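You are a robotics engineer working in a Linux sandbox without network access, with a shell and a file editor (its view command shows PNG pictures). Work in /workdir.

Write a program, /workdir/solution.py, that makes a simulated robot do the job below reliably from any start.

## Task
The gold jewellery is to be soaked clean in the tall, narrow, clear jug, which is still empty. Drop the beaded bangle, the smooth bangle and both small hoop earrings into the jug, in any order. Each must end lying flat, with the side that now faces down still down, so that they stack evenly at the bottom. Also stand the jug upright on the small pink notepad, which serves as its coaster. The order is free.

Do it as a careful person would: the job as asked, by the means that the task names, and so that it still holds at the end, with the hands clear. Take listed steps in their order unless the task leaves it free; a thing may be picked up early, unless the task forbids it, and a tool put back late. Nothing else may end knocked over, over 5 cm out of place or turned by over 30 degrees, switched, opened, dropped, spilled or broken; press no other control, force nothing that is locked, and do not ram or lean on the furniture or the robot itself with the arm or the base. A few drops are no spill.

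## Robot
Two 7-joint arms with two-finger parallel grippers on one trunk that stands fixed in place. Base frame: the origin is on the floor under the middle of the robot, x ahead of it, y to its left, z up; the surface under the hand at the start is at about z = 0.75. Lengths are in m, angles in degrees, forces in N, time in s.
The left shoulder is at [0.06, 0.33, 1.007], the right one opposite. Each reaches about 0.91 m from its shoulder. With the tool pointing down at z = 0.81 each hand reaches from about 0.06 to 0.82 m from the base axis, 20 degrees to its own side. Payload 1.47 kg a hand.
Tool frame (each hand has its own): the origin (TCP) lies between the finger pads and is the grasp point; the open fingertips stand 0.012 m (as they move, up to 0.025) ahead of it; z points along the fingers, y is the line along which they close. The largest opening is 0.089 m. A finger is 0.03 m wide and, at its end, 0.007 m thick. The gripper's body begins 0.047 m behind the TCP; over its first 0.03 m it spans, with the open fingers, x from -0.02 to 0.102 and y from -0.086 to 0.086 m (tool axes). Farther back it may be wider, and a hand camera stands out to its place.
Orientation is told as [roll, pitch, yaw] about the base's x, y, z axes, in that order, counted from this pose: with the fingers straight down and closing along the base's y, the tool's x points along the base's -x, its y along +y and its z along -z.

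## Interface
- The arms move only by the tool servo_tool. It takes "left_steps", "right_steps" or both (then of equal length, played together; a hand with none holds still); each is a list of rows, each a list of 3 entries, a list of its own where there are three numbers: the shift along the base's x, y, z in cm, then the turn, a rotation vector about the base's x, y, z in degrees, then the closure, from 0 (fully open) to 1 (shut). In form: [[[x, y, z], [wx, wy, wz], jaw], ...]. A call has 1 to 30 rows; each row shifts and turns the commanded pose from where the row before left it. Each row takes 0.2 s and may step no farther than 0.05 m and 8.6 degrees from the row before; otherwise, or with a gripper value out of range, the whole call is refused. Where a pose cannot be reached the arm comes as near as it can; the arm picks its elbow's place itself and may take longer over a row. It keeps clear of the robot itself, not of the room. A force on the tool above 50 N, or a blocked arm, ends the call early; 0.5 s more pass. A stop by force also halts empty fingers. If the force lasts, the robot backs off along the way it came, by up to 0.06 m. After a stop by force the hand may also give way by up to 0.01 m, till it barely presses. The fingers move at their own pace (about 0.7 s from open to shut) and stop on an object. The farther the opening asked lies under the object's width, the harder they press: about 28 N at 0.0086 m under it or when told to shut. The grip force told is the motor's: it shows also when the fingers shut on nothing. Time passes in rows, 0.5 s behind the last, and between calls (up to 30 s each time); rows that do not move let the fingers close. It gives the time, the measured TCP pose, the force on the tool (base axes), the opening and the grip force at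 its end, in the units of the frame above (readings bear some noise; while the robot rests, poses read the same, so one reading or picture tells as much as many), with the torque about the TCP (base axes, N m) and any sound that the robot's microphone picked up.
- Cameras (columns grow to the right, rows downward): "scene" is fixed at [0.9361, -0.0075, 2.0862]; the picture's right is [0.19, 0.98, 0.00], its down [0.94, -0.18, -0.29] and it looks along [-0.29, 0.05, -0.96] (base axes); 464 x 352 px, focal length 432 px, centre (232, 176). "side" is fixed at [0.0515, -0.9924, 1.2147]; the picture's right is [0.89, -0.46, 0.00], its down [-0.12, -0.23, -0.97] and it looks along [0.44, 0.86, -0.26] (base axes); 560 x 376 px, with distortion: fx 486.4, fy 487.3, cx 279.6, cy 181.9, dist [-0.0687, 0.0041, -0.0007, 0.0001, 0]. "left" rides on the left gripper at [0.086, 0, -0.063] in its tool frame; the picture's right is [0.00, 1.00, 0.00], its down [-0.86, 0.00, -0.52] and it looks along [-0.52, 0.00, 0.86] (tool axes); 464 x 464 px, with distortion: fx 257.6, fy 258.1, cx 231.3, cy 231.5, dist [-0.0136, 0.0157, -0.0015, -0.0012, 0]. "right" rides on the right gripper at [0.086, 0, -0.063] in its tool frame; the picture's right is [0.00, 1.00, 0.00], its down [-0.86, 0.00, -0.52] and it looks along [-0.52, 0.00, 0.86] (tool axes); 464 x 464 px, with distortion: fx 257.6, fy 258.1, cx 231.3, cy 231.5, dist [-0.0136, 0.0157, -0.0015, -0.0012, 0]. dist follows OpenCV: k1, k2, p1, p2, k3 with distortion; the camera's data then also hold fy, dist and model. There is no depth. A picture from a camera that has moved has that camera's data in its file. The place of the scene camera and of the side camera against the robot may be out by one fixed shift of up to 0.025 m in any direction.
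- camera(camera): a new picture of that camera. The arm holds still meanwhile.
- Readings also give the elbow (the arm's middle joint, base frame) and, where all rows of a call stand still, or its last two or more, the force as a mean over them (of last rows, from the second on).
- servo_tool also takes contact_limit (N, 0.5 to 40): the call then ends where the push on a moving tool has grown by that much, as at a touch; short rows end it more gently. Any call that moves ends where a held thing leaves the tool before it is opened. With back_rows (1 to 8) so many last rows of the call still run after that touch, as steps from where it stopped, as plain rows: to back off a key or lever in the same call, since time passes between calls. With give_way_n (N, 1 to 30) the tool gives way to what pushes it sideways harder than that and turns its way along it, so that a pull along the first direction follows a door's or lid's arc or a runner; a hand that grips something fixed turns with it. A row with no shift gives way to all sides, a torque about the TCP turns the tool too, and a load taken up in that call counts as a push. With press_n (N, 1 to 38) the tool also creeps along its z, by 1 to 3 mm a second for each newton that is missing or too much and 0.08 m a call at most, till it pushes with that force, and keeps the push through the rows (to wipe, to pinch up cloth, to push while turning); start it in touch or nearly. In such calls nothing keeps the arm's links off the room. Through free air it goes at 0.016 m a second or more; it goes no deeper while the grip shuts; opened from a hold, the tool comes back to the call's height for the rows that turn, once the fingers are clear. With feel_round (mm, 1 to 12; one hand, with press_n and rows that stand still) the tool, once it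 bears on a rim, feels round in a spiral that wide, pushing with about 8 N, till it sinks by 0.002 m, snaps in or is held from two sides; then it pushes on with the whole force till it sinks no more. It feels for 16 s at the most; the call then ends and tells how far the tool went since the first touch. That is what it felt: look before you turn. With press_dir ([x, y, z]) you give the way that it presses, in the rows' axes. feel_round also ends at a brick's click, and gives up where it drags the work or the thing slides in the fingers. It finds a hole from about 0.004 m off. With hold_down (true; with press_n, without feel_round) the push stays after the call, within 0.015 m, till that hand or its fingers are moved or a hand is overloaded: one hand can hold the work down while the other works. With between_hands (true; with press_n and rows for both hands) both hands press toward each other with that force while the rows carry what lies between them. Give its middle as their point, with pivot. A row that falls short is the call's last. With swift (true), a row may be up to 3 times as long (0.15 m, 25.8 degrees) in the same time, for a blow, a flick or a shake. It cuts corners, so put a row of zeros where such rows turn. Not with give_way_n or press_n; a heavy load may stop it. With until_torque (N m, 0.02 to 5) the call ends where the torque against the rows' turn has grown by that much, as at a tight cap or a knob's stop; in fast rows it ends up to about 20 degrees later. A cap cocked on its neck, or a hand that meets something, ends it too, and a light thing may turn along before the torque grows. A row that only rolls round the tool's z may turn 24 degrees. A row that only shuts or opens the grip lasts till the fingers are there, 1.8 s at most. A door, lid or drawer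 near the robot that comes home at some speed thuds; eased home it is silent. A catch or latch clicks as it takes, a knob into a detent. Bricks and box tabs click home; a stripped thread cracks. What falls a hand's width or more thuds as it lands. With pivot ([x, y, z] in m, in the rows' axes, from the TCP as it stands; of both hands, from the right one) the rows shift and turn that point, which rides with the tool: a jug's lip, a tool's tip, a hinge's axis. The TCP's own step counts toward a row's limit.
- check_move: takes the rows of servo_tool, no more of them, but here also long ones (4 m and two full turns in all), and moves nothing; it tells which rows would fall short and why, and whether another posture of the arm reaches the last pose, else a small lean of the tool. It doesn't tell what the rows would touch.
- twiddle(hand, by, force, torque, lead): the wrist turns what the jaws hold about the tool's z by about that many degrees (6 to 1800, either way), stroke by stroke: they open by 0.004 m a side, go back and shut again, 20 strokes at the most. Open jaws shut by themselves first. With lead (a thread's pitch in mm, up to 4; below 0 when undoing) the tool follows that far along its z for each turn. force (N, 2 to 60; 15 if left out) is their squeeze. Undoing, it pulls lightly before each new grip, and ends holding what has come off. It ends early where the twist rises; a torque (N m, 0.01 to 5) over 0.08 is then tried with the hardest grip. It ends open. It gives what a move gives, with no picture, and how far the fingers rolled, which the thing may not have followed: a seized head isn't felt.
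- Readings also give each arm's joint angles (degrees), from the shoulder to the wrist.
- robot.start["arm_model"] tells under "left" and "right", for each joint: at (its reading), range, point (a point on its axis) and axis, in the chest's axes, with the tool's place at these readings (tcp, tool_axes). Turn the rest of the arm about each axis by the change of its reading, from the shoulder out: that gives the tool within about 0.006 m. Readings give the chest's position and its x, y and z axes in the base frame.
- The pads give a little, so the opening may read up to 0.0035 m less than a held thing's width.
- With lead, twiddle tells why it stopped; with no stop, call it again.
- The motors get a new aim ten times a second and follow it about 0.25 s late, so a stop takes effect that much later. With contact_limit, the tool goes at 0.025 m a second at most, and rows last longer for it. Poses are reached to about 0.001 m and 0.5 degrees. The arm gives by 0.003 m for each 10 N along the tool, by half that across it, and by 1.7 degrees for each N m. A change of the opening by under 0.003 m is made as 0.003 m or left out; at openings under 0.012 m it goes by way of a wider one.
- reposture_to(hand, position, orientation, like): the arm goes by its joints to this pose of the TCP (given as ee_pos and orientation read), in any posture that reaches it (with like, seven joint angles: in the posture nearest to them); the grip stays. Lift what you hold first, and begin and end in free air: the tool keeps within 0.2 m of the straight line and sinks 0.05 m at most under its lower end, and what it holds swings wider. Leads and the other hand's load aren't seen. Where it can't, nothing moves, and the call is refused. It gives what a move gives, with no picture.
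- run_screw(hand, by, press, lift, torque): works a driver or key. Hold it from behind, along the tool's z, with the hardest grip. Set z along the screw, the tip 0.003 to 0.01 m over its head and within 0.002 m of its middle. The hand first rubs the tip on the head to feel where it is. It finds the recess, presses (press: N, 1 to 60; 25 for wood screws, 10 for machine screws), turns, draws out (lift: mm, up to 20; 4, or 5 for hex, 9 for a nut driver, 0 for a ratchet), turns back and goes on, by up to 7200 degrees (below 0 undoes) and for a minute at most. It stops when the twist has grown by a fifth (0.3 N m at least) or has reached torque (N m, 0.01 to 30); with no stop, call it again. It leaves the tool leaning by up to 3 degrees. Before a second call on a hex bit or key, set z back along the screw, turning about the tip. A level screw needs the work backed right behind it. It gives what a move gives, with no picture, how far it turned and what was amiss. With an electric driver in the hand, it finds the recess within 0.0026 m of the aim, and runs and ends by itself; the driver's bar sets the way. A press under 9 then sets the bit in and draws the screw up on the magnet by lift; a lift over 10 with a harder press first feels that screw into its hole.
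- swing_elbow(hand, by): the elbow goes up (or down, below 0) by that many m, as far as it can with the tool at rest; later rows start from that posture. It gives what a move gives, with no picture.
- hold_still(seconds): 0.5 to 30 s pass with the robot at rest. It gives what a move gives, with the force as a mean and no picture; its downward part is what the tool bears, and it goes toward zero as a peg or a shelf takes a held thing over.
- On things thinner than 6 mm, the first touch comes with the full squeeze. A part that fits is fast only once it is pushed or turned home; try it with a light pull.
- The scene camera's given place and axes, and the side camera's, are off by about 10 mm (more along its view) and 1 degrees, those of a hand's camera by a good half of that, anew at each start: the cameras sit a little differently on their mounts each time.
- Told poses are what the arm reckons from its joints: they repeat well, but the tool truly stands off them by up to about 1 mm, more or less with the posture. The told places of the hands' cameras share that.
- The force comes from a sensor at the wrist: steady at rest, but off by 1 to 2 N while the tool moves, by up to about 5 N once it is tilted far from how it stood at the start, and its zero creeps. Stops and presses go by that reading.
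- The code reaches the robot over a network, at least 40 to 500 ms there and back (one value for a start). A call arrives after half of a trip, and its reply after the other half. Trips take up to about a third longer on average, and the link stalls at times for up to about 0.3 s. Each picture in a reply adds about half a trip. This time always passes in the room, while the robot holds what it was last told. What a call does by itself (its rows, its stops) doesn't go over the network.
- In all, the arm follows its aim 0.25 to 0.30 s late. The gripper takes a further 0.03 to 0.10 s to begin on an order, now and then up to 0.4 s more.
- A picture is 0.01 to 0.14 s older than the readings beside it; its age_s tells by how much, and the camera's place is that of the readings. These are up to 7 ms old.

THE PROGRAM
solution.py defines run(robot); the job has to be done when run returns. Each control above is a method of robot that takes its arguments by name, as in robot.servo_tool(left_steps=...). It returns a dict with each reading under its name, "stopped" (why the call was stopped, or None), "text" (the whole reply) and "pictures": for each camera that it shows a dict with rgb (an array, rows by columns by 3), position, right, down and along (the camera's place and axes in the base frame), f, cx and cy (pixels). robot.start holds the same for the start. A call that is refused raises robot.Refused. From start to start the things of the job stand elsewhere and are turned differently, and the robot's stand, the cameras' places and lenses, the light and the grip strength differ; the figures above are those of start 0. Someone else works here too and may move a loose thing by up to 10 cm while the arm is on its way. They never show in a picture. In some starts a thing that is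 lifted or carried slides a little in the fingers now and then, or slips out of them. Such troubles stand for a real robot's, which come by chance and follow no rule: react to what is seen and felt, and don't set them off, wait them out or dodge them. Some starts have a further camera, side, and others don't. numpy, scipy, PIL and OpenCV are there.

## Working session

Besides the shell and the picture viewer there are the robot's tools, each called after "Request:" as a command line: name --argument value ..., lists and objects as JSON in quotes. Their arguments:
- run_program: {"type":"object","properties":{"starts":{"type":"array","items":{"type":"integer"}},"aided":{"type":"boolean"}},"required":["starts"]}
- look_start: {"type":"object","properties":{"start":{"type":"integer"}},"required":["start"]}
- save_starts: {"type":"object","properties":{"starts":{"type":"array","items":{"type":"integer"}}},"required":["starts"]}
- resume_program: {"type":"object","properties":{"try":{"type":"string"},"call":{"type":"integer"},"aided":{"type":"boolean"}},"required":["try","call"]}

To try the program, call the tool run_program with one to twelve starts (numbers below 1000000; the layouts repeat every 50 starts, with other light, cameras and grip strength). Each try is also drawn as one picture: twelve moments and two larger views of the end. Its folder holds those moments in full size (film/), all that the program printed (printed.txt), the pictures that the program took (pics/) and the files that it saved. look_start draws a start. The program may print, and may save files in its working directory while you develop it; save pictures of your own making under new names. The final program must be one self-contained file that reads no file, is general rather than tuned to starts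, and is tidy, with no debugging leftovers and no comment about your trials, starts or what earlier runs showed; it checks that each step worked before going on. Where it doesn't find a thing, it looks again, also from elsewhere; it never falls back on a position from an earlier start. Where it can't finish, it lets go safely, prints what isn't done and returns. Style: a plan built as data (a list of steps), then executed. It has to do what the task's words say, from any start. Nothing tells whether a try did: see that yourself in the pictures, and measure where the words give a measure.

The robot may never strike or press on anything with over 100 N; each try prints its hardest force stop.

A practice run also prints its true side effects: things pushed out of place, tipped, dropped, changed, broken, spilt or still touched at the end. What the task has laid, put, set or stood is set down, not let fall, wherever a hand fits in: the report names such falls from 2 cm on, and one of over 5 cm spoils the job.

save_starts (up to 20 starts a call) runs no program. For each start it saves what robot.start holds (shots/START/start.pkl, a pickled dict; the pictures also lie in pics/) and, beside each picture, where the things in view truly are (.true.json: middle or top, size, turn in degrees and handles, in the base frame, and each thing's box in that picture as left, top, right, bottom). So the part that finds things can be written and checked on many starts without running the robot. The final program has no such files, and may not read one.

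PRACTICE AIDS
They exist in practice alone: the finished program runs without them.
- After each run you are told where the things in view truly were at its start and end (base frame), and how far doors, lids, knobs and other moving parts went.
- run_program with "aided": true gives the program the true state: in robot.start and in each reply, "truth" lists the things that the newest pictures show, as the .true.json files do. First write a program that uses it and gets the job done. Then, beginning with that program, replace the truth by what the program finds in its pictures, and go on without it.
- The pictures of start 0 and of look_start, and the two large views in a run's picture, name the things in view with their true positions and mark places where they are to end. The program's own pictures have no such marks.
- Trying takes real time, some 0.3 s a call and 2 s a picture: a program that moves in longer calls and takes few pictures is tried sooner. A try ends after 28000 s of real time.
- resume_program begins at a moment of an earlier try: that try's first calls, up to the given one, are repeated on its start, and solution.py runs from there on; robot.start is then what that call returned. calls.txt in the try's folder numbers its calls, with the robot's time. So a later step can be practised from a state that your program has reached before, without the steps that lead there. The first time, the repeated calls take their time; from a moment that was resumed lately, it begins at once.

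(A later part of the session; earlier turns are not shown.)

Request:
run_program --starts '[27,427,527,577]' --aided true

```text
start 27: the program ran to its end; ended at 279 s after 182 calls; force stops 0; side effects: none; picture: runs/026_start27/film.png
truly, at the start (base frame, m): beaded bangle middle [0.603, 0.112, 0.755], turned -163.0 degrees; jug top [0.538, -0.136, 0.758], turned -15.0 degrees; plain bangle middle [0.425, 0.289, 0.753], turned 13.0 degrees; hoop earring middle [0.556, 0.22, 0.752], turned 160.0 degrees; hoop earring middle [0.384, 0.04, 0.752], turned -157.0 degrees; water jug middle [0.561, -0.142, 0.855], turned -15.0 degrees; spiral notepad middle [0.791, 0.005, 0.754], turned 179.0 degrees; trinket dish middle [0.643, 0.365, 0.759], turned 0.0 degrees; scented candle middle [0.768, 0.247, 0.806], turned -40.0 degrees; notebook cover middle [0.49, -0.473, 0.757], turned to 0.0 degrees (shut 178.0, open 0.0)
truly, at the end (base frame, m): beaded bangle middle [0.603, 0.112, 0.755], turned -163.0 degrees; jug top [0.538, -0.136, 0.758], turned -15.0 degrees; plain bangle middle [0.434, 0.291, 0.753], turned 34.0 degrees; hoop earring middle [0.556, 0.22, 0.752], turned 160.0 degrees; hoop earring middle [0.384, 0.04, 0.752], turned -157.0 degrees; water jug middle [0.561, -0.142, 0.855], turned -15.0 degrees; spiral notepad middle [0.791, 0.005, 0.754], turned 179.0 degrees; trinket dish middle [0.643, 0.365, 0.759], turned 0.0 degrees; scented candle middle [0.768, 0.247, 0.806], turned -40.0 degrees; scented candle middle [0.812, 0.342, 0.806], turned 0.0 degrees; round tray middle [0.825, 0.288, 0.757], turned 0.0 degrees; notebook cover middle [0.49, -0.473, 0.757], turned to 0.0 degrees (shut 178.0, open 0.0); scented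 candle middle [0.865, 0.268, 0.8], turned -75.0 degrees; ribbon marker middle [0.355, -0.546, 0.733]; green pen middle [0.513, -0.564, 0.763], turned -1.0 degrees
truly, parts that move: notebook cover turns from 178 (shut) to 0 (open) degrees: 0 at the start, 0 to 0 on the way, 0 at the end
plain bangle
[(0.05, 0.0502, 0.1), (0.0403, 0.0399, 0.2), (0.0606, 0.0607, 0.0), (0.0702, 0.07, 0.0)]
0.4 66.0:0.0,0.3>-0.3,0.1LOST  66.7:0.0,0.0>0.0,0.2h3  67.7:0.0,0.5>0.0,0.2h3  63.4:0.0,0.1>0.0,0.0LOST
0.6 63.4:0.0,2.3>0.0,2.1h2  67.7:0.0,0.7>0.0,0.1h3  66.7:0.0,3.1>0.0,2.2h3  64.7:0.0,2.4>0.0,2.2h3
0.8 63.4:0.0,2.1>0.0,1.8h3  67.7:0.0,0.7>0.0,0.4h3  66.7:0.0,2.4>0.0,2.0h3  65.3:0.0,2.6>0.0,1.9h3
0.9 63.4:0.0,2.0>0.0,2.5h2  67.7:0.0,3.0>0.0,2.7h2  66.7:0.0,2.7>0.0,2.4h3  65.3:0.0,2.2>0.0,2.3h2
1.0 63.7:-0.3,2.2>-0.3,2.1h2  67.7:0.0,2.8>0.0,2.7h3  66.7:0.0,26.9>0.0,27.0h2  65.3:0.0,2.6>0.0,2.8h3
1.2 64.7:0.0,16.6>0.0,26.6h2  67.7:0.0,3.0>0.0,2.9h3  66.7:-0.4,1.9>-0.4,2.1h3  64.7:0.0,27.2>-1.3,0.0LOST

start 427: the program ran to its end; ended at 258 s after 182 calls; force stops 0; side effects: none; picture: runs/026_start427/film.png
truly, at the start (base frame, m): beaded bangle middle [0.603, 0.112, 0.755], turned -163.0 degrees; jug top [0.538, -0.136, 0.758], turned -15.0 degrees; plain bangle middle [0.425, 0.289, 0.753], turned 13.0 degrees; hoop earring middle [0.556, 0.22, 0.752], turned 160.0 degrees; hoop earring middle [0.384, 0.04, 0.752], turned -157.0 degrees; water jug middle [0.561, -0.142, 0.855], turned -15.0 degrees; spiral notepad middle [0.791, 0.005, 0.754], turned 179.0 degrees; trinket dish middle [0.643, 0.365, 0.759], turned 0.0 degrees; scented candle middle [0.768, 0.247, 0.806], turned -40.0 degrees
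truly, at the end (base frame, m): beaded bangle middle [0.614, 0.13, 0.755], turned -160.0 degrees; jug top [0.538, -0.136, 0.758], turned -15.0 degrees; plain bangle middle [0.425, 0.289, 0.753], turned 13.0 degrees; hoop earring middle [0.556, 0.22, 0.752], turned 160.0 degrees; hoop earring middle [0.384, 0.04, 0.752], turned -157.0 degrees; water jug middle [0.561, -0.142, 0.855], turned -15.0 degrees; spiral notepad middle [0.791, 0.005, 0.754], turned 179.0 degrees; scented candle middle [0.768, 0.247, 0.806], turned -40.0 degrees; trinket dish middle [0.643, 0.365, 0.759], turned 0.0 degrees; round tray middle [0.825, 0.288, 0.757], turned 0.0 degrees; scented candle middle [0.865, 0.268, 0.8], turned -75.0 degrees; scented candle middle [0.812, 0.342, 0.806], turned 0.0 degrees; notebook cover middle [0.49, -0.473, 0.757], turned to 0.0 degrees (shut 178.0, open 0.0); orchid vase middle [0.947, 0.248, 0.997], turned 0.0 degrees; ribbon marker middle [0.355, -0.546, 0.733]; green pen middle [0.513, -0.564, 0.763], turned -1.0 degrees
truly, parts that move: notebook cover turns from 178 (shut) to 0 (open) degrees: 0 at the start, 0 to 0 on the way, 0 at the end
beaded bangle
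[(0.05, 0.0499, 0.0), (0.0403, 0.04, 0.0), (0.0606, 0.0608, 0.1), (0.0702, 0.0699, 0.1)]
0.4 75.7:0.0,1.0>0.0,0.6h5  73.6:0.0,1.5>0.0,0.7h5  76.7:0.0,0.7>0.0,0.5h5  74.4:0.0,0.9>0.0,0.3h4
0.6 74.1:0.0,0.7>0.0,14.4h5  75.7:0.0,0.9>0.0,0.7h5  76.4:0.0,0.7>0.0,1.0h6  72.0:0.0,0.7>0.0,0.5h4
0.8 72.0:0.0,2.4>0.0,2.3h5  76.4:0.0,2.8>0.0,3.1h6  75.1:0.0,2.6>0.0,2.4h5  74.4:0.0,0.8>0.0,0.8h5
0.9 73.3:0.0,0.9>-0.5,0.2h6  76.7:0.0,0.8>0.0,0.5h6  75.1:0.0,0.5>0.0,0.3h5  74.9:0.0,0.7>-0.5,0.4h5
1.0 73.3:0.0,2.0>0.0,2.2h5  76.7:0.0,2.7>0.0,2.9h6  74.9:0.0,2.7>0.0,2.4h5  75.1:0.0,0.7>-0.2,0.7h5
1.2 74.9:0.0,2.8>0.0,2.8h6  76.7:0.0,2.7>-1.0,0.1LOST  73.3:0.0,2.1>0.0,2.6h5  76.4:0.0,3.1>-0.5,2.9h5

start 527: the program ran to its end; ended at 290 s after 182 calls; force stops 0; side effects: none; picture: runs/026_start527/film.png
truly, at the start (base frame, m): beaded bangle middle [0.603, 0.112, 0.755], turned -163.0 degrees; jug top [0.538, -0.136, 0.758], turned -15.0 degrees; plain bangle middle [0.425, 0.289, 0.753], turned 13.0 degrees; hoop earring middle [0.556, 0.22, 0.752], turned 160.0 degrees; hoop earring middle [0.384, 0.04, 0.752], turned -157.0 degrees; water jug middle [0.561, -0.142, 0.855], turned -15.0 degrees; spiral notepad middle [0.791, 0.005, 0.754], turned 179.0 degrees; trinket dish middle [0.643, 0.365, 0.759], turned 0.0 degrees; scented candle middle [0.768, 0.247, 0.806], turned -40.0 degrees; scented candle middle [0.812, 0.342, 0.806], turned 0.0 degrees; notebook cover middle [0.49, -0.473, 0.757], turned to 0.0 degrees (shut 178.0, open 0.0)
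truly, at the end (base frame, m): beaded bangle middle [0.61, 0.128, 0.755], turned -155.0 degrees; jug top [0.538, -0.136, 0.758], turned -15.0 degrees; plain bangle middle [0.425, 0.289, 0.753], turned 13.0 degrees; hoop earring middle [0.556, 0.22, 0.752], turned 160.0 degrees; hoop earring middle [0.384, 0.04, 0.752], turned -157.0 degrees; water jug middle [0.561, -0.142, 0.855], turned -15.0 degrees; spiral notepad middle [0.791, 0.005, 0.754], turned 179.0 degrees; scented candle middle [0.768, 0.247, 0.806], turned -40.0 degrees; trinket dish middle [0.643, 0.365, 0.759], turned 0.0 degrees; round tray middle [0.825, 0.288, 0.757], turned 0.0 degrees; scented candle middle [0.865, 0.268, 0.8], turned -75.0 degrees; scented candle middle [0.812, 0.342, 0.806], turned 0.0 degrees; notebook cover middle [0.49, -0.473, 0.757], turned to 0.0 degrees (shut 178.0, open 0.0); orchid vase middle [0.947, 0.248, 0.997], turned 0.0 degrees; ribbon marker middle [0.355, -0.546, 0.733]; green pen middle [0.513, -0.564, 0.763], turned -1.0 degrees
truly, parts that move: notebook cover turns from 178 (shut) to 0 (open) degrees: 0 at the start, 0 to 0 on the way, 0 at the end
beaded bangle
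[(0.05, 0.0499, 0.1), (0.0403, 0.04, 0.1), (0.0606, 0.0608, 0.0), (0.0702, 0.0701, 0.1)]
0.4 75.6:0.0,0.8>0.0,0.6h5  73.5:0.0,0.8>-0.3,0.3h5  76.9:0.0,0.9>0.0,0.8h5  74.7:0.0,1.2>0.0,0.5h6
0.6 74.4:0.0,0.8>0.0,0.0h5  75.3:0.0,0.5>0.0,0.7h5  76.9:0.0,1.0>0.0,0.8h5  71.9:0.0,1.1>0.0,0.5h4
0.8 71.9:0.0,2.8>0.0,2.9h5  76.3:0.0,2.7>0.0,3.2h6  75.6:0.0,0.8>0.0,0.5h5  74.1:0.0,0.7>-0.6,0.5h5
0.9 71.9:0.0,2.3>0.0,2.3h5  76.3:0.0,2.5>0.0,2.7h6  75.6:0.0,2.2>0.0,3.2h5  74.1:0.0,0.7>-0.6,0.5h5
1.0 71.9:0.0,2.6>0.0,2.4h5  76.3:0.0,3.1>0.0,2.4h5  75.6:0.0,2.6>0.0,2.5h6  74.1:0.0,1.0>-0.6,0.7h5
1.2 73.2:0.0,2.9>0.0,1.8h6  76.9:0.0,2.8>0.0,3.2h5  74.7:-0.3,2.5>-0.3,2.5h6  75.3:0.0,2.9>0.0,2.6h5

start 577: the program ran to its end; ended at 281 s after 182 calls; force stops 0; side effects: none; picture: runs/026_start577/film.png
truly, at the start (base frame, m): beaded bangle middle [0.603, 0.112, 0.755], turned -163.0 degrees; jug top [0.538, -0.136, 0.758], turned -15.0 degrees; plain bangle middle [0.425, 0.289, 0.753], turned 13.0 degrees; hoop earring middle [0.556, 0.22, 0.752], turned 160.0 degrees; hoop earring middle [0.384, 0.04, 0.752], turned -157.0 degrees; water jug middle [0.561, -0.142, 0.855], turned -15.0 degrees; spiral notepad middle [0.791, 0.005, 0.754], turned 179.0 degrees; trinket dish middle [0.643, 0.365, 0.759], turned 0.0 degrees
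truly, at the end (base frame, m): beaded bangle middle [0.609, 0.098, 0.755], turned -153.0 degrees; jug top [0.538, -0.136, 0.758], turned -15.0 degrees; plain bangle middle [0.425, 0.289, 0.753], turned 13.0 degrees; hoop earring middle [0.556, 0.22, 0.752], turned 160.0 degrees; hoop earring middle [0.384, 0.04, 0.752], turned -157.0 degrees; water jug middle [0.561, -0.142, 0.855], turned -15.0 degrees; spiral notepad middle [0.791, 0.005, 0.754], turned 179.0 degrees; scented candle middle [0.768, 0.247, 0.806], turned -40.0 degrees; trinket dish middle [0.643, 0.365, 0.759], turned 0.0 degrees; round tray middle [0.825, 0.288, 0.757], turned 0.0 degrees; scented candle middle [0.865, 0.268, 0.8], turned -75.0 degrees; scented candle middle [0.812, 0.342, 0.806], turned 0.0 degrees; notebook cover middle [0.49, -0.473, 0.757], turned to 0.0 degrees (shut 178.0, open 0.0); ribbon marker middle [0.355, -0.546, 0.733]; orchid vase middle [0.947, 0.248, 0.997], turned 0.0 degrees; green pen middle [0.513, -0.564, 0.763], turned -1.0 degrees
truly, parts that move: notebook cover turns from 178 (shut) to 0 (open) degrees: 0 at the start, 0 to 0 on the way, 0 at the end
beaded bangle
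[(0.05, 0.0499, 0.0), (0.0403, 0.04, 0.0), (0.0606, 0.0609, 0.1), (0.0702, 0.0699, 0.1)]
0.4 75.7:0.0,1.0>0.0,0.9h5  73.7:0.0,0.4>-0.6,0.2h5  76.8:0.0,0.8>0.0,0.6h6  74.8:0.0,0.2>-0.3,0.8h5
0.6 74.5:0.0,0.8>-0.6,0.7h6  75.7:0.0,0.9>-0.6,0.1h5  76.8:0.0,1.1>0.0,1.4h6  72.5:-0.6,1.0>-0.6,0.1LOST
0.8 71.9:0.0,2.6>0.0,2.6h5  76.3:0.0,3.1>0.0,2.9h6  75.7:0.0,0.4>0.0,0.8h5  73.9:0.0,2.5>0.0,2.8h5
0.9 71.9:0.0,2.6>0.0,2.8h5  76.3:0.0,2.7>0.0,2.8h5  75.7:0.0,0.9>0.0,0.7h5  73.9:0.0,0.8>-0.2,0.0LOST
1.0 71.9:0.0,2.7>0.0,2.2h5  76.3:0.0,2.8>-1.2,0.0LOST  75.7:0.0,2.8>0.0,2.5h5  73.7:0.0,2.3>0.0,2.6h5
1.2 73.7:-0.6,0.9>0.0,1.6LOST  76.3:0.0,26.9>0.0,27.0LOST  75.1:0.0,2.5>0.0,2.6h5  74.8:0.0,2.4>-0.3,2.7h5
```

```bash
cd /workdir; ls; ls dev runs | head -100; cat dev/xlib.py dev/drop2.py dev/jug1.py dev/jug2.py dev/e16.py
```

```text
dev
montage.py
pics
runs
shots
solution.py
start0
truth.py
dev:
drop.py
drop2.py
e1.py
e10.py
e11.py
e12.py
e13.py
e14.py
e15.py
e16.py
e17.py
e2.py
e3.py
e4.py
e5.py
e6.py
e7.py
e8.py
e9.py
jug1.py
jug2.py
mj1.py
mj2.py
vis.py
xlib.py

runs:
003_start2
004_start23
005_start23
006_start19
007_start19
008_start25
008_start27
008_start32
009_start10
009_start19
009_start20
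009_start21
009_start29
010_start27
011_start30
012_start32
013_start32
014_start32
015_start32
016_start32
017_start32
018_start32
019_start27
020_start27
020_start69
021_start27
021_start77
022_start127
022_start177
023_start227
023_start277
023_start327
023_start377
023_start427
023_start477
023_start527
023_start577
024_start177
024_start277
024_start327
024_start477
024_start527
025_start127
025_start177
025_start227
025_start277
025_start327
025_start377
025_start427
025_start477
025_start527
025_start577
025_start627
025_start677
026_start27
026_start427
026_start527
026_start577
import numpy as np, pickle, time
from scipy.spatial.transform import Rotation as Rot
R0=np.diag([-1.,1,-1])
def ori(yaw=0,tilt=0,roll=0):
    """tilt>0: fingers lean forward (away from camera side)"""
    return Rot.from_euler('xyz',[roll,-tilt,yaw],degrees=True).as_matrix()@R0
class Bot:
    def __init__(s,robot):
        s.r=robot; s.last=robot.start; s.jaw={'left':0.,'right':0.}; s.truth=robot.start.get('truth'); s.log=[]
    def pose(s,h):
        return np.array(s.last[h+'_ee_pos'],float), Rot.from_euler('xyz',s.last[h+'_orientation'],degrees=True).as_matrix()@R0
    def upd(s,r):
        s.last={**s.last,**r}
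        if r.get('stopped') and 'changed by' not in r['stopped'] and VERB: print('   STOPPED',r['time'],r['stopped'][:75],r['left_ee_pos'],r['left_contact_force'])
        return r
    def rows(s,h,p,R,jaw,step,turn):
        p0,Ra=s.pose(h); d=np.array(p)-p0; w=Rot.from_matrix(R@Ra.T).as_rotvec(degrees=True)
        n=int(max(1,np.ceil(np.linalg.norm(d)/step),np.ceil(np.linalg.norm(w)/turn)))
        return [[(d*100/n).tolist(),(w/n).tolist(),jaw] for _ in range(n)]
    def move(s,h,p=None,R=None,jaw=None,step=.04,turn=8,**kw):
        p0,Ra=s.pose(h)
        p=p0 if p is None else p; R=Ra if R is None else R
        if jaw is not None: s.jaw[h]=jaw
        rows=s.rows(h,p,R,s.jaw[h],step,turn)
        while rows:
            r=s.upd(s.r.servo_tool(**{h+'_steps':rows[:30]},**kw)); rows=rows[30:]
            if r.get('stopped'): break
        p1,R1=s.pose(h); e=np.linalg.norm(p1-p)
        if e>0.006: print('   off',h,np.round(p1-p,4),np.round(Rot.from_matrix(R@R1.T).as_rotvec(degrees=True),1))
        return r
    def grip(s,h,jaw,n=1):
        s.jaw[h]=jaw
        return s.upd(s.r.servo_tool(**{h+'_steps':[[[0,0,0],[0,0,0],jaw]]*n}))
    def cam(s,c):
        r=s.upd(s.r.camera(camera=c)); return r['pictures'][c]
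    def st(s,h,tag=''):
        L=s.last; print(tag,'t',L['time'],L[h+'_ee_pos'],L[h+'_orientation'],'F',L[h+'_contact_force'],'T',L[h+'_ft_torque'],'w',L[h+'_grip_width'],L[h+'_finger_force'],'q',L[h+'_joint angles'])
    def things(s):
        t=s.last.get('truth'); 
        return t['things'] if isinstance(t,dict) else t
    def get(s,name): return [t for t in s.things() if t['name']==name]
def look_pose(target,dist,az,el):
    """tool pose such that camera looks at target from dist, heading az (deg), depression el"""
    R=ori(az,90-el-31.14); along=R@np.array([-.5172,0,.8559])
    return np.array(target)-along*dist-R@np.array([.086,0,-.063]),R
from scipy.optimize import least_squares
def fk(m,q):
    R=np.eye(3); t=np.zeros(3); pts=[]
    for a,p,ax,qi in zip(m['at'],m['point'],m['axis'],q):
        p=np.array(p); ax=np.array(ax)/np.linalg.norm(ax)
        pts.append(R@p+t)
        Q=Rot.from_rotvec(ax*np.radians(qi-a)).as_matrix()
        t=t+R@(p-Q@p); R=R@Q
    o=np.array([0,0,1.007])
    return R@np.array(m['tcp'])+t+o, R@np.array(m['tool_axes']).T, np.array(pts)+o
def ik(m,h,p,R):
    sg=1 if h=='left' else -1
    az=np.degrees(np.arctan2(p[1]-.33*sg,p[0]-.06))
    yaw=np.degrees(np.arctan2(-R[0,1],R[1,1]))
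    q0=np.array([-az*sg,10,0,90,0,80,((yaw-az)%360-180)*sg])
    def f(q):
        a,B,_=fk(m,q); return np.r_[(a-p)*100,Rot.from_matrix(B@R.T).as_rotvec()*20,q[2]*.002]
    lo,hi=np.array(m['range']).T
    s=least_squares(f,np.clip(q0,lo+1,hi-1),bounds=(lo,hi)); return s.x,np.abs(s.fun[:6]).max()
def repo(b,h,p,R):
    q,e=ik(b.r.start['arm_model'][h] if 'arm_model' in b.r.start else MODEL[h],h,np.array(p),R)
    t=b.last['time']
    r=b.upd(b.r.reposture_to(hand=h,position=list(map(float,p)),orientation=Rot.from_matrix(R@R0).as_euler('xyz',degrees=True).tolist(),like=q.tolist()))
    print('repo',h,np.round(q),'->',np.round(b.last[h+'_joint angles']),'err',round(e,3),'dt',round(b.last['time']-t,1))
def tip(w):
    y=.035465-(.0889-w)/2; return .012+np.sqrt(.055**2-y*y)-.042
def J(w): return float(np.clip(1-w/.0889,0,1))
VERB=True
W={'hoop earring':.035,'plain bangle':.068,'beaded bangle':.077}
Z=[0,0,0]
def setup(robot):
    b=Bot(robot); h='left'
    p,R=b.pose('right'); b.move('right',[p[0],p[1],1.12]); repo(b,'right',[.35,-.35,1.12],ori(-90))
    p,R=b.pose(h); b.move(h,[p[0],p[1]-.01,1.12]); repo(b,h,[.42,.12,1.15],ori(20)); b.cam(h)
    return b
def near(b,name,g): return min(b.get(name),key=lambda u:np.linalg.norm(np.array(u['centre'][:2])-g[:2]))
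def path(b,h,legs,**kw):
    p0,Ra=b.pose(h); rows=[]
    for p,R,jaw,step in legs:
        d=np.array(p)-p0; w=Rot.from_matrix(R@Ra.T).as_rotvec(degrees=True)
        n=int(max(1,np.ceil(np.linalg.norm(d)/step),np.ceil(np.linalg.norm(w)/8.4)))
        rows+=[[(d*100/n).tolist(),(w/n).tolist(),jaw] for _ in range(n)]; p0,Ra=np.array(p),R; b.jaw[h]=jaw
    while rows:
        r=b.upd(b.r.servo_tool(**{h+'_steps':rows[:30]},**kw)); rows=rows[30:]
        if r['stopped']: break
    return r
def trial(b,name,pos,C,rel=0,light=None,inside=False,dz=-.001,lean=0,H=.955,ask=None,rows=None,wopen=.0889,h='left',dx=0,pre=0):
    robot=b.r
    if not [u for u in b.get(name) if np.linalg.norm(np.array(u['centre'][:2])-pos)<.01]: b.cam(h)
    t=near(b,name,pos); per={'hoop earring':180,'plain bangle':45,'beaded bangle':45}[name]
    y0=100 if lean else 10
    if lean: y0=130-(per-45)/2
    yaw=(t['yaw']+90+(rel if t['tilt']<90 else -rel)-y0)%per+y0-(20 if per==180 and not lean else 0)*0
    pos=np.array(t['centre'][:2])
    if t['centre'][2]<.7 or not(.36<pos[0]<.7 and -.1<pos[1]<.31): return None,'gone'
    w=W[name]; R=ori(yaw,-lean); wo=min(.0889,w+.016); shut=1 if ask is None else J(ask)
    if inside: w=.036 if name[0]=='p' else .034; wo=.02; shut=0
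    def at(xy,z):
        low=R[:,2]*tip(w)-R[:,0]*.015*np.sign(R[2,0])*(lean!=0)
        if lean: return np.array([*xy,z])-low+R[:,0]*0+np.array([*(R[:2,2]/np.linalg.norm(R[:2,2])),0])*.002*np.sign(45-abs(lean))*-1
        return np.array([*xy,z])-low-dx*np.array([np.cos(np.radians(t['yaw'])),np.sin(np.radians(t['yaw'])),0])
    g=at(pos,.75+dz)
    path(b,h,[(g+[0,0,.06],R,J(wo),.048),(g+[0,0,.008],R,J(wo),.03),(g,R,J(wo),.004)])
    b.grip(h,shut); wr=b.last['left_grip_width']
    if light is not None:
        b.grip(h,J(wr+.005)); b.grip(h,J(wr-light))
    jaw=b.jaw[h]; top=at(C,H); Fz=b.last['left_contact_force'][2]
    ga=np.radians(t['yaw']); Q=Rot.from_rotvec(np.radians(pre)*np.array([-np.sin(ga),np.cos(ga),0])).as_matrix(); R2=Q@R; top=top+(R[:,2]-R2[:,2])*.0225
    r=path(b,h,[(g+[0,0,.01],R,jaw,.01),(g+[0,0,.03],R,jaw,.03),(top,R2,jaw,.048),(top,R2,jaw,.048)])
    b0=b.pose(h)[0]; t0=near(b,name,C); F=b.last['left_finger_force']
    if r['stopped'] or t0['centre'][2]<.756: b.grip(h,J(wo)); return np.array(t0['centre'][:2]),f'slip'
    mid=''
    if rows: b.upd(robot.servo_tool(**{h+'_steps':rows[0](jaw,R)},**rows[1])); b.jaw[h]=0; tm=near(b,name,C); mid=f"[{np.round((np.array(tm['centre'])-t0['centre'])*1000)} t{t0['tilt']}>{tm['tilt']} y{t0['yaw']}>{tm['yaw']}]" if tm['centre'][2]>.757 else ''
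    else: b.grip(h,1-shut if inside else J(wopen))
    b.upd(robot.hold_still(seconds=.5)); t1=near(b,name,C)
    if VERB: mid+=f"y{(t1['yaw']-t0['yaw']+90)%360-90:.0f}"
    a=np.radians(t0['yaw']); ex=np.array([np.cos(a),np.sin(a),0]); ey=np.cross([0,0,1],ex); d=np.array(t1['centre'])-t0['centre']
    return np.array(t1['centre'][:2]),f"({d@ex*1000:.0f},{d@ey*1000:.0f})"+mid+(f"F{F:.0f}" if light is not None or ask else '')+('FLIP' if abs(t1['tilt']-t['tilt'])>90 else '')
def series(b,name,pos,C,modes,n):
    res={}
    for k in range(n):
        for lab,m in modes.items():
            if pos is None: break
            m=dict(m)
            if isinstance(m.get('rel'),list): m['rel']=m['rel'][k%len(m['rel'])]
            pos,s=trial(b,name,pos,C,**m); res.setdefault(lab,[]).append(s)
    for m,v in res.items(): print(name[:5],m,' '.join(v))
    return pos
def jugaxis(b):
    return np.array(b.get('jug')[0]['top'][:2])
def inside(b,c):
    out=[]
    for n in ['hoop earring','plain bangle','beaded bangle']:
        for t in b.get(n):
            d=np.array(t['centre'][:2])-c
            if np.linalg.norm(d)<.06 and t['centre'][2]<.95: out.append(f"{n[0]}({d[0]*1000:.0f},{d[1]*1000:.0f},{(t['centre'][2]-.758)*1000:.0f})t{t['tilt']}")
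    return ' '.join(out)
def carry(b,name,pos,c,light,rel,off=(0,0),H=.962,gapdir=None,wopen=.0889,pre=0):
    h='left'
    for attempt in range(3):
        repo_q(b,h,[pos[0],pos[1]-.02,1.01],ori(70)); b.cam(h)
        T=[u for u in b.get(name) if np.linalg.norm(np.array(u['centre'][:2])-c)>.06]
        if not T: return 'lost'
        t=min(T,key=lambda u:np.linalg.norm(np.array(u['centre'][:2])-pos)); pos=np.array(t['centre'][:2])
        w=W[name]; yaw=(t['yaw']+90+rel-30)%180+30 if name[0]=='h' else 70; R=ori(yaw); wo=min(.0889,w+.016)
        g=np.array([*pos,.75-.0035+tip(w)])
        repo_q(b,h,[*pos,.9],R)
        path(b,h,[(g+[0,0,.06],R,J(wo),.048),(g+[0,0,.012],R,J(wo),.03),(g,R,J(wo),.004)])
        b.grip(h,1); wr=b.last['left_grip_width']
        if light: b.grip(h,J(wr+.005)); b.grip(h,J(wr-.0007))
        jaw=b.jaw[h]; F=b.last['left_finger_force']
        y2=yaw if gapdir is None else (gapdir-t['yaw']+yaw+30)%360-30
        r=path(b,h,[(g+[0,0,.01],R,jaw,.01),(np.array([*pos,1.0]),R,jaw,.048),(np.array([.45,.05,1.0]),R,jaw,.048)]); b.cam(h)
        R2=ori(y2); repo_q(b,h,[*c,1.0],R2); b.cam(h)
        p=b.pose(h)[0]; me=min(b.get(name),key=lambda u:np.linalg.norm(np.array(u['centre'])-p)); d=np.array(me['centre'])-p
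        if np.linalg.norm(d)>.04: b.grip(h,0); print('slip',name); continue
        c=jugaxis(b); tgt=np.array([*(c+off-d[:2]),H+tip(w)])
        if pre:
            ga=np.radians(me['yaw']); R3=Rot.from_rotvec(np.radians(pre)*np.array([-np.sin(ga),np.cos(ga),0])).as_matrix()@R2; tgt=tgt+(R2[:,2]-R3[:,2])*.0225; R2=R3
        path(b,h,[(np.r_[tgt[:2],max(tgt[2],.99)],R2,jaw,.02),(tgt,R2,jaw,.015),(tgt,R2,jaw,.015)])
        me=min(b.get(name),key=lambda u:np.linalg.norm(np.array(u['centre'])-p)); d=np.array(me['centre'][:2])-c
        b.grip(h,J(wopen)); b.move(h,[*c,1.02],ori(y2))
        return f"{name[0]}@({d[0]*1000:.0f},{d[1]*1000:.0f})t{me['tilt']}F{F:.0f} -> {inside(b,c)}"
def repo_q(b,h,p,R):
    q,e=ik(b.r.start['arm_model'][h],h,np.array(p),R)
    b.upd(b.r.reposture_to(hand=h,position=list(map(float,p)),orientation=Rot.from_matrix(R@R0).as_euler('xyz',degrees=True).tolist(),like=q.tolist()))
def begin(robot):
    b=Bot(robot); h='left'
    p,R=b.pose('right'); b.move('right',[p[0],p[1],1.12]); repo_q(b,'right',[.35,-.35,1.12],ori(-90))
    repo_q(b,h,[.46,.05,1.15],ori(10)); b.cam(h)
    seed=int(abs(robot.start['pictures']['scene']['position'].sum())*1e5) if hasattr(robot.start['pictures']['scene']['position'],'sum') else int(abs(sum(robot.start['pictures']['scene']['position']))*1e5)
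    return b,np.random.default_rng(seed)
POS={'P':('plain bangle',(.425,.289)),'B':('beaded bangle',(.603,.112)),'E':('hoop earring',(.384,.04)),'F':('hoop earring',(.556,.22))}
def jugaxis(b):
    j=b.get('water jug')[0]; a=np.radians(j['yaw']); return np.array(j['centre'][:2])-.024*np.array([np.cos(a),np.sin(a)])
def soft(b,h):
    b.grip(h,1); wr=b.last['left_grip_width']; ask=wr-.0006; s=''
    for k in range(4):
        b.grip(h,J(wr+.005)); b.grip(h,J(ask)); w=b.last['left_grip_width']; F=b.last['left_finger_force']
        s+=f"[{(w-wr)*1000:.1f} {(w-ask)*1000:.1f} {F:.1f}]"
        if F>5: ask+=.0003
        elif F<.6 and w-ask<.0003: ask-=.0002
        else: break
    return s
def carry(b,name,pos,c,rel,off=(0,0),H=.962,gapdir=None,wopen=.0889):
    h='left'
    for attempt in range(3):
        repo_q(b,h,[pos[0],pos[1]-.02,1.01],ori(70)); b.cam(h)
        T=[u for u in b.get(name) if np.linalg.norm(np.array(u['centre'][:2])-c)>.06]
        if not T: return 'lost'
        t=min(T,key=lambda u:np.linalg.norm(np.array(u['centre'][:2])-pos)); pos=np.array(t['centre'][:2])
        if pos[0]>.68: return 'far'
        w=W[name]; yaw=(t['yaw']+90+rel-30)%180+30 if name[0]=='h' else 70+rel; R=ori(yaw); wo=min(.0889,w+.009)
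        g=np.array([*pos,.75+tip(wo)])
        repo_q(b,h,[*pos,.9],R)
        path(b,h,[(g+[0,0,.04],R,J(wo),.048),(g+[0,0,.004],R,J(wo),.03)])
        b.upd(b.r.servo_tool(left_steps=[[[0,0,-.2],Z,J(wo)]]*4,contact_limit=3))
        s=soft(b,h); jaw=b.jaw[h]
        y2=yaw if gapdir is None else (gapdir-t['yaw']+yaw+30)%360-30
        r=path(b,h,[(g+[0,0,.01],R,jaw,.01),(np.array([*pos,1.0]),R,jaw,.048),(np.array([.45,.05,1.0]),R,jaw,.048)])
        R2=ori(y2); repo_q(b,h,[*c,1.0],R2); b.cam(h)
        p=b.pose(h)[0]; me=min(b.get(name),key=lambda u:np.linalg.norm(np.array(u['centre'])-p)); d=np.array(me['centre'])-p
        if np.linalg.norm(d)>.04: b.grip(h,0); print('slip',name,s); continue
        tgt=np.array([*(c+off-d[:2]),H+tip(w)])
        path(b,h,[(tgt,R2,jaw,.015),(tgt,R2,jaw,.015)])
        me=min(b.get(name),key=lambda u:np.linalg.norm(np.array(u['centre'])-p)); d=np.array(me['centre'][:2])-c
        b.grip(h,J(wopen)); b.move(h,[*c,1.02],ori(y2))
        return f"{s} @({d[0]*1000:.0f},{d[1]*1000:.0f})t{me['tilt']} -> {inside(b,c)}"
def run(robot):
    b,rng=begin(robot); c=np.array([.538,-.136])
    order=['EFPB','EFPB','EFBP'][rng.integers(3)]; off=[.019,.024][rng.integers(2)]; print(order,off)
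    for k in order:
        name,pos=POS[k]; kw={}; rel=rng.integers(0,45)
        if k in 'EF':
            s=1 if k=='E' else -1; rel=rng.integers(0,180)
            kw=dict(gapdir=0 if k=='E' else 180,off=np.array([s*off,0]))
        print(rel,carry(b,name,np.array(pos),c,rel=rel,**kw))
```

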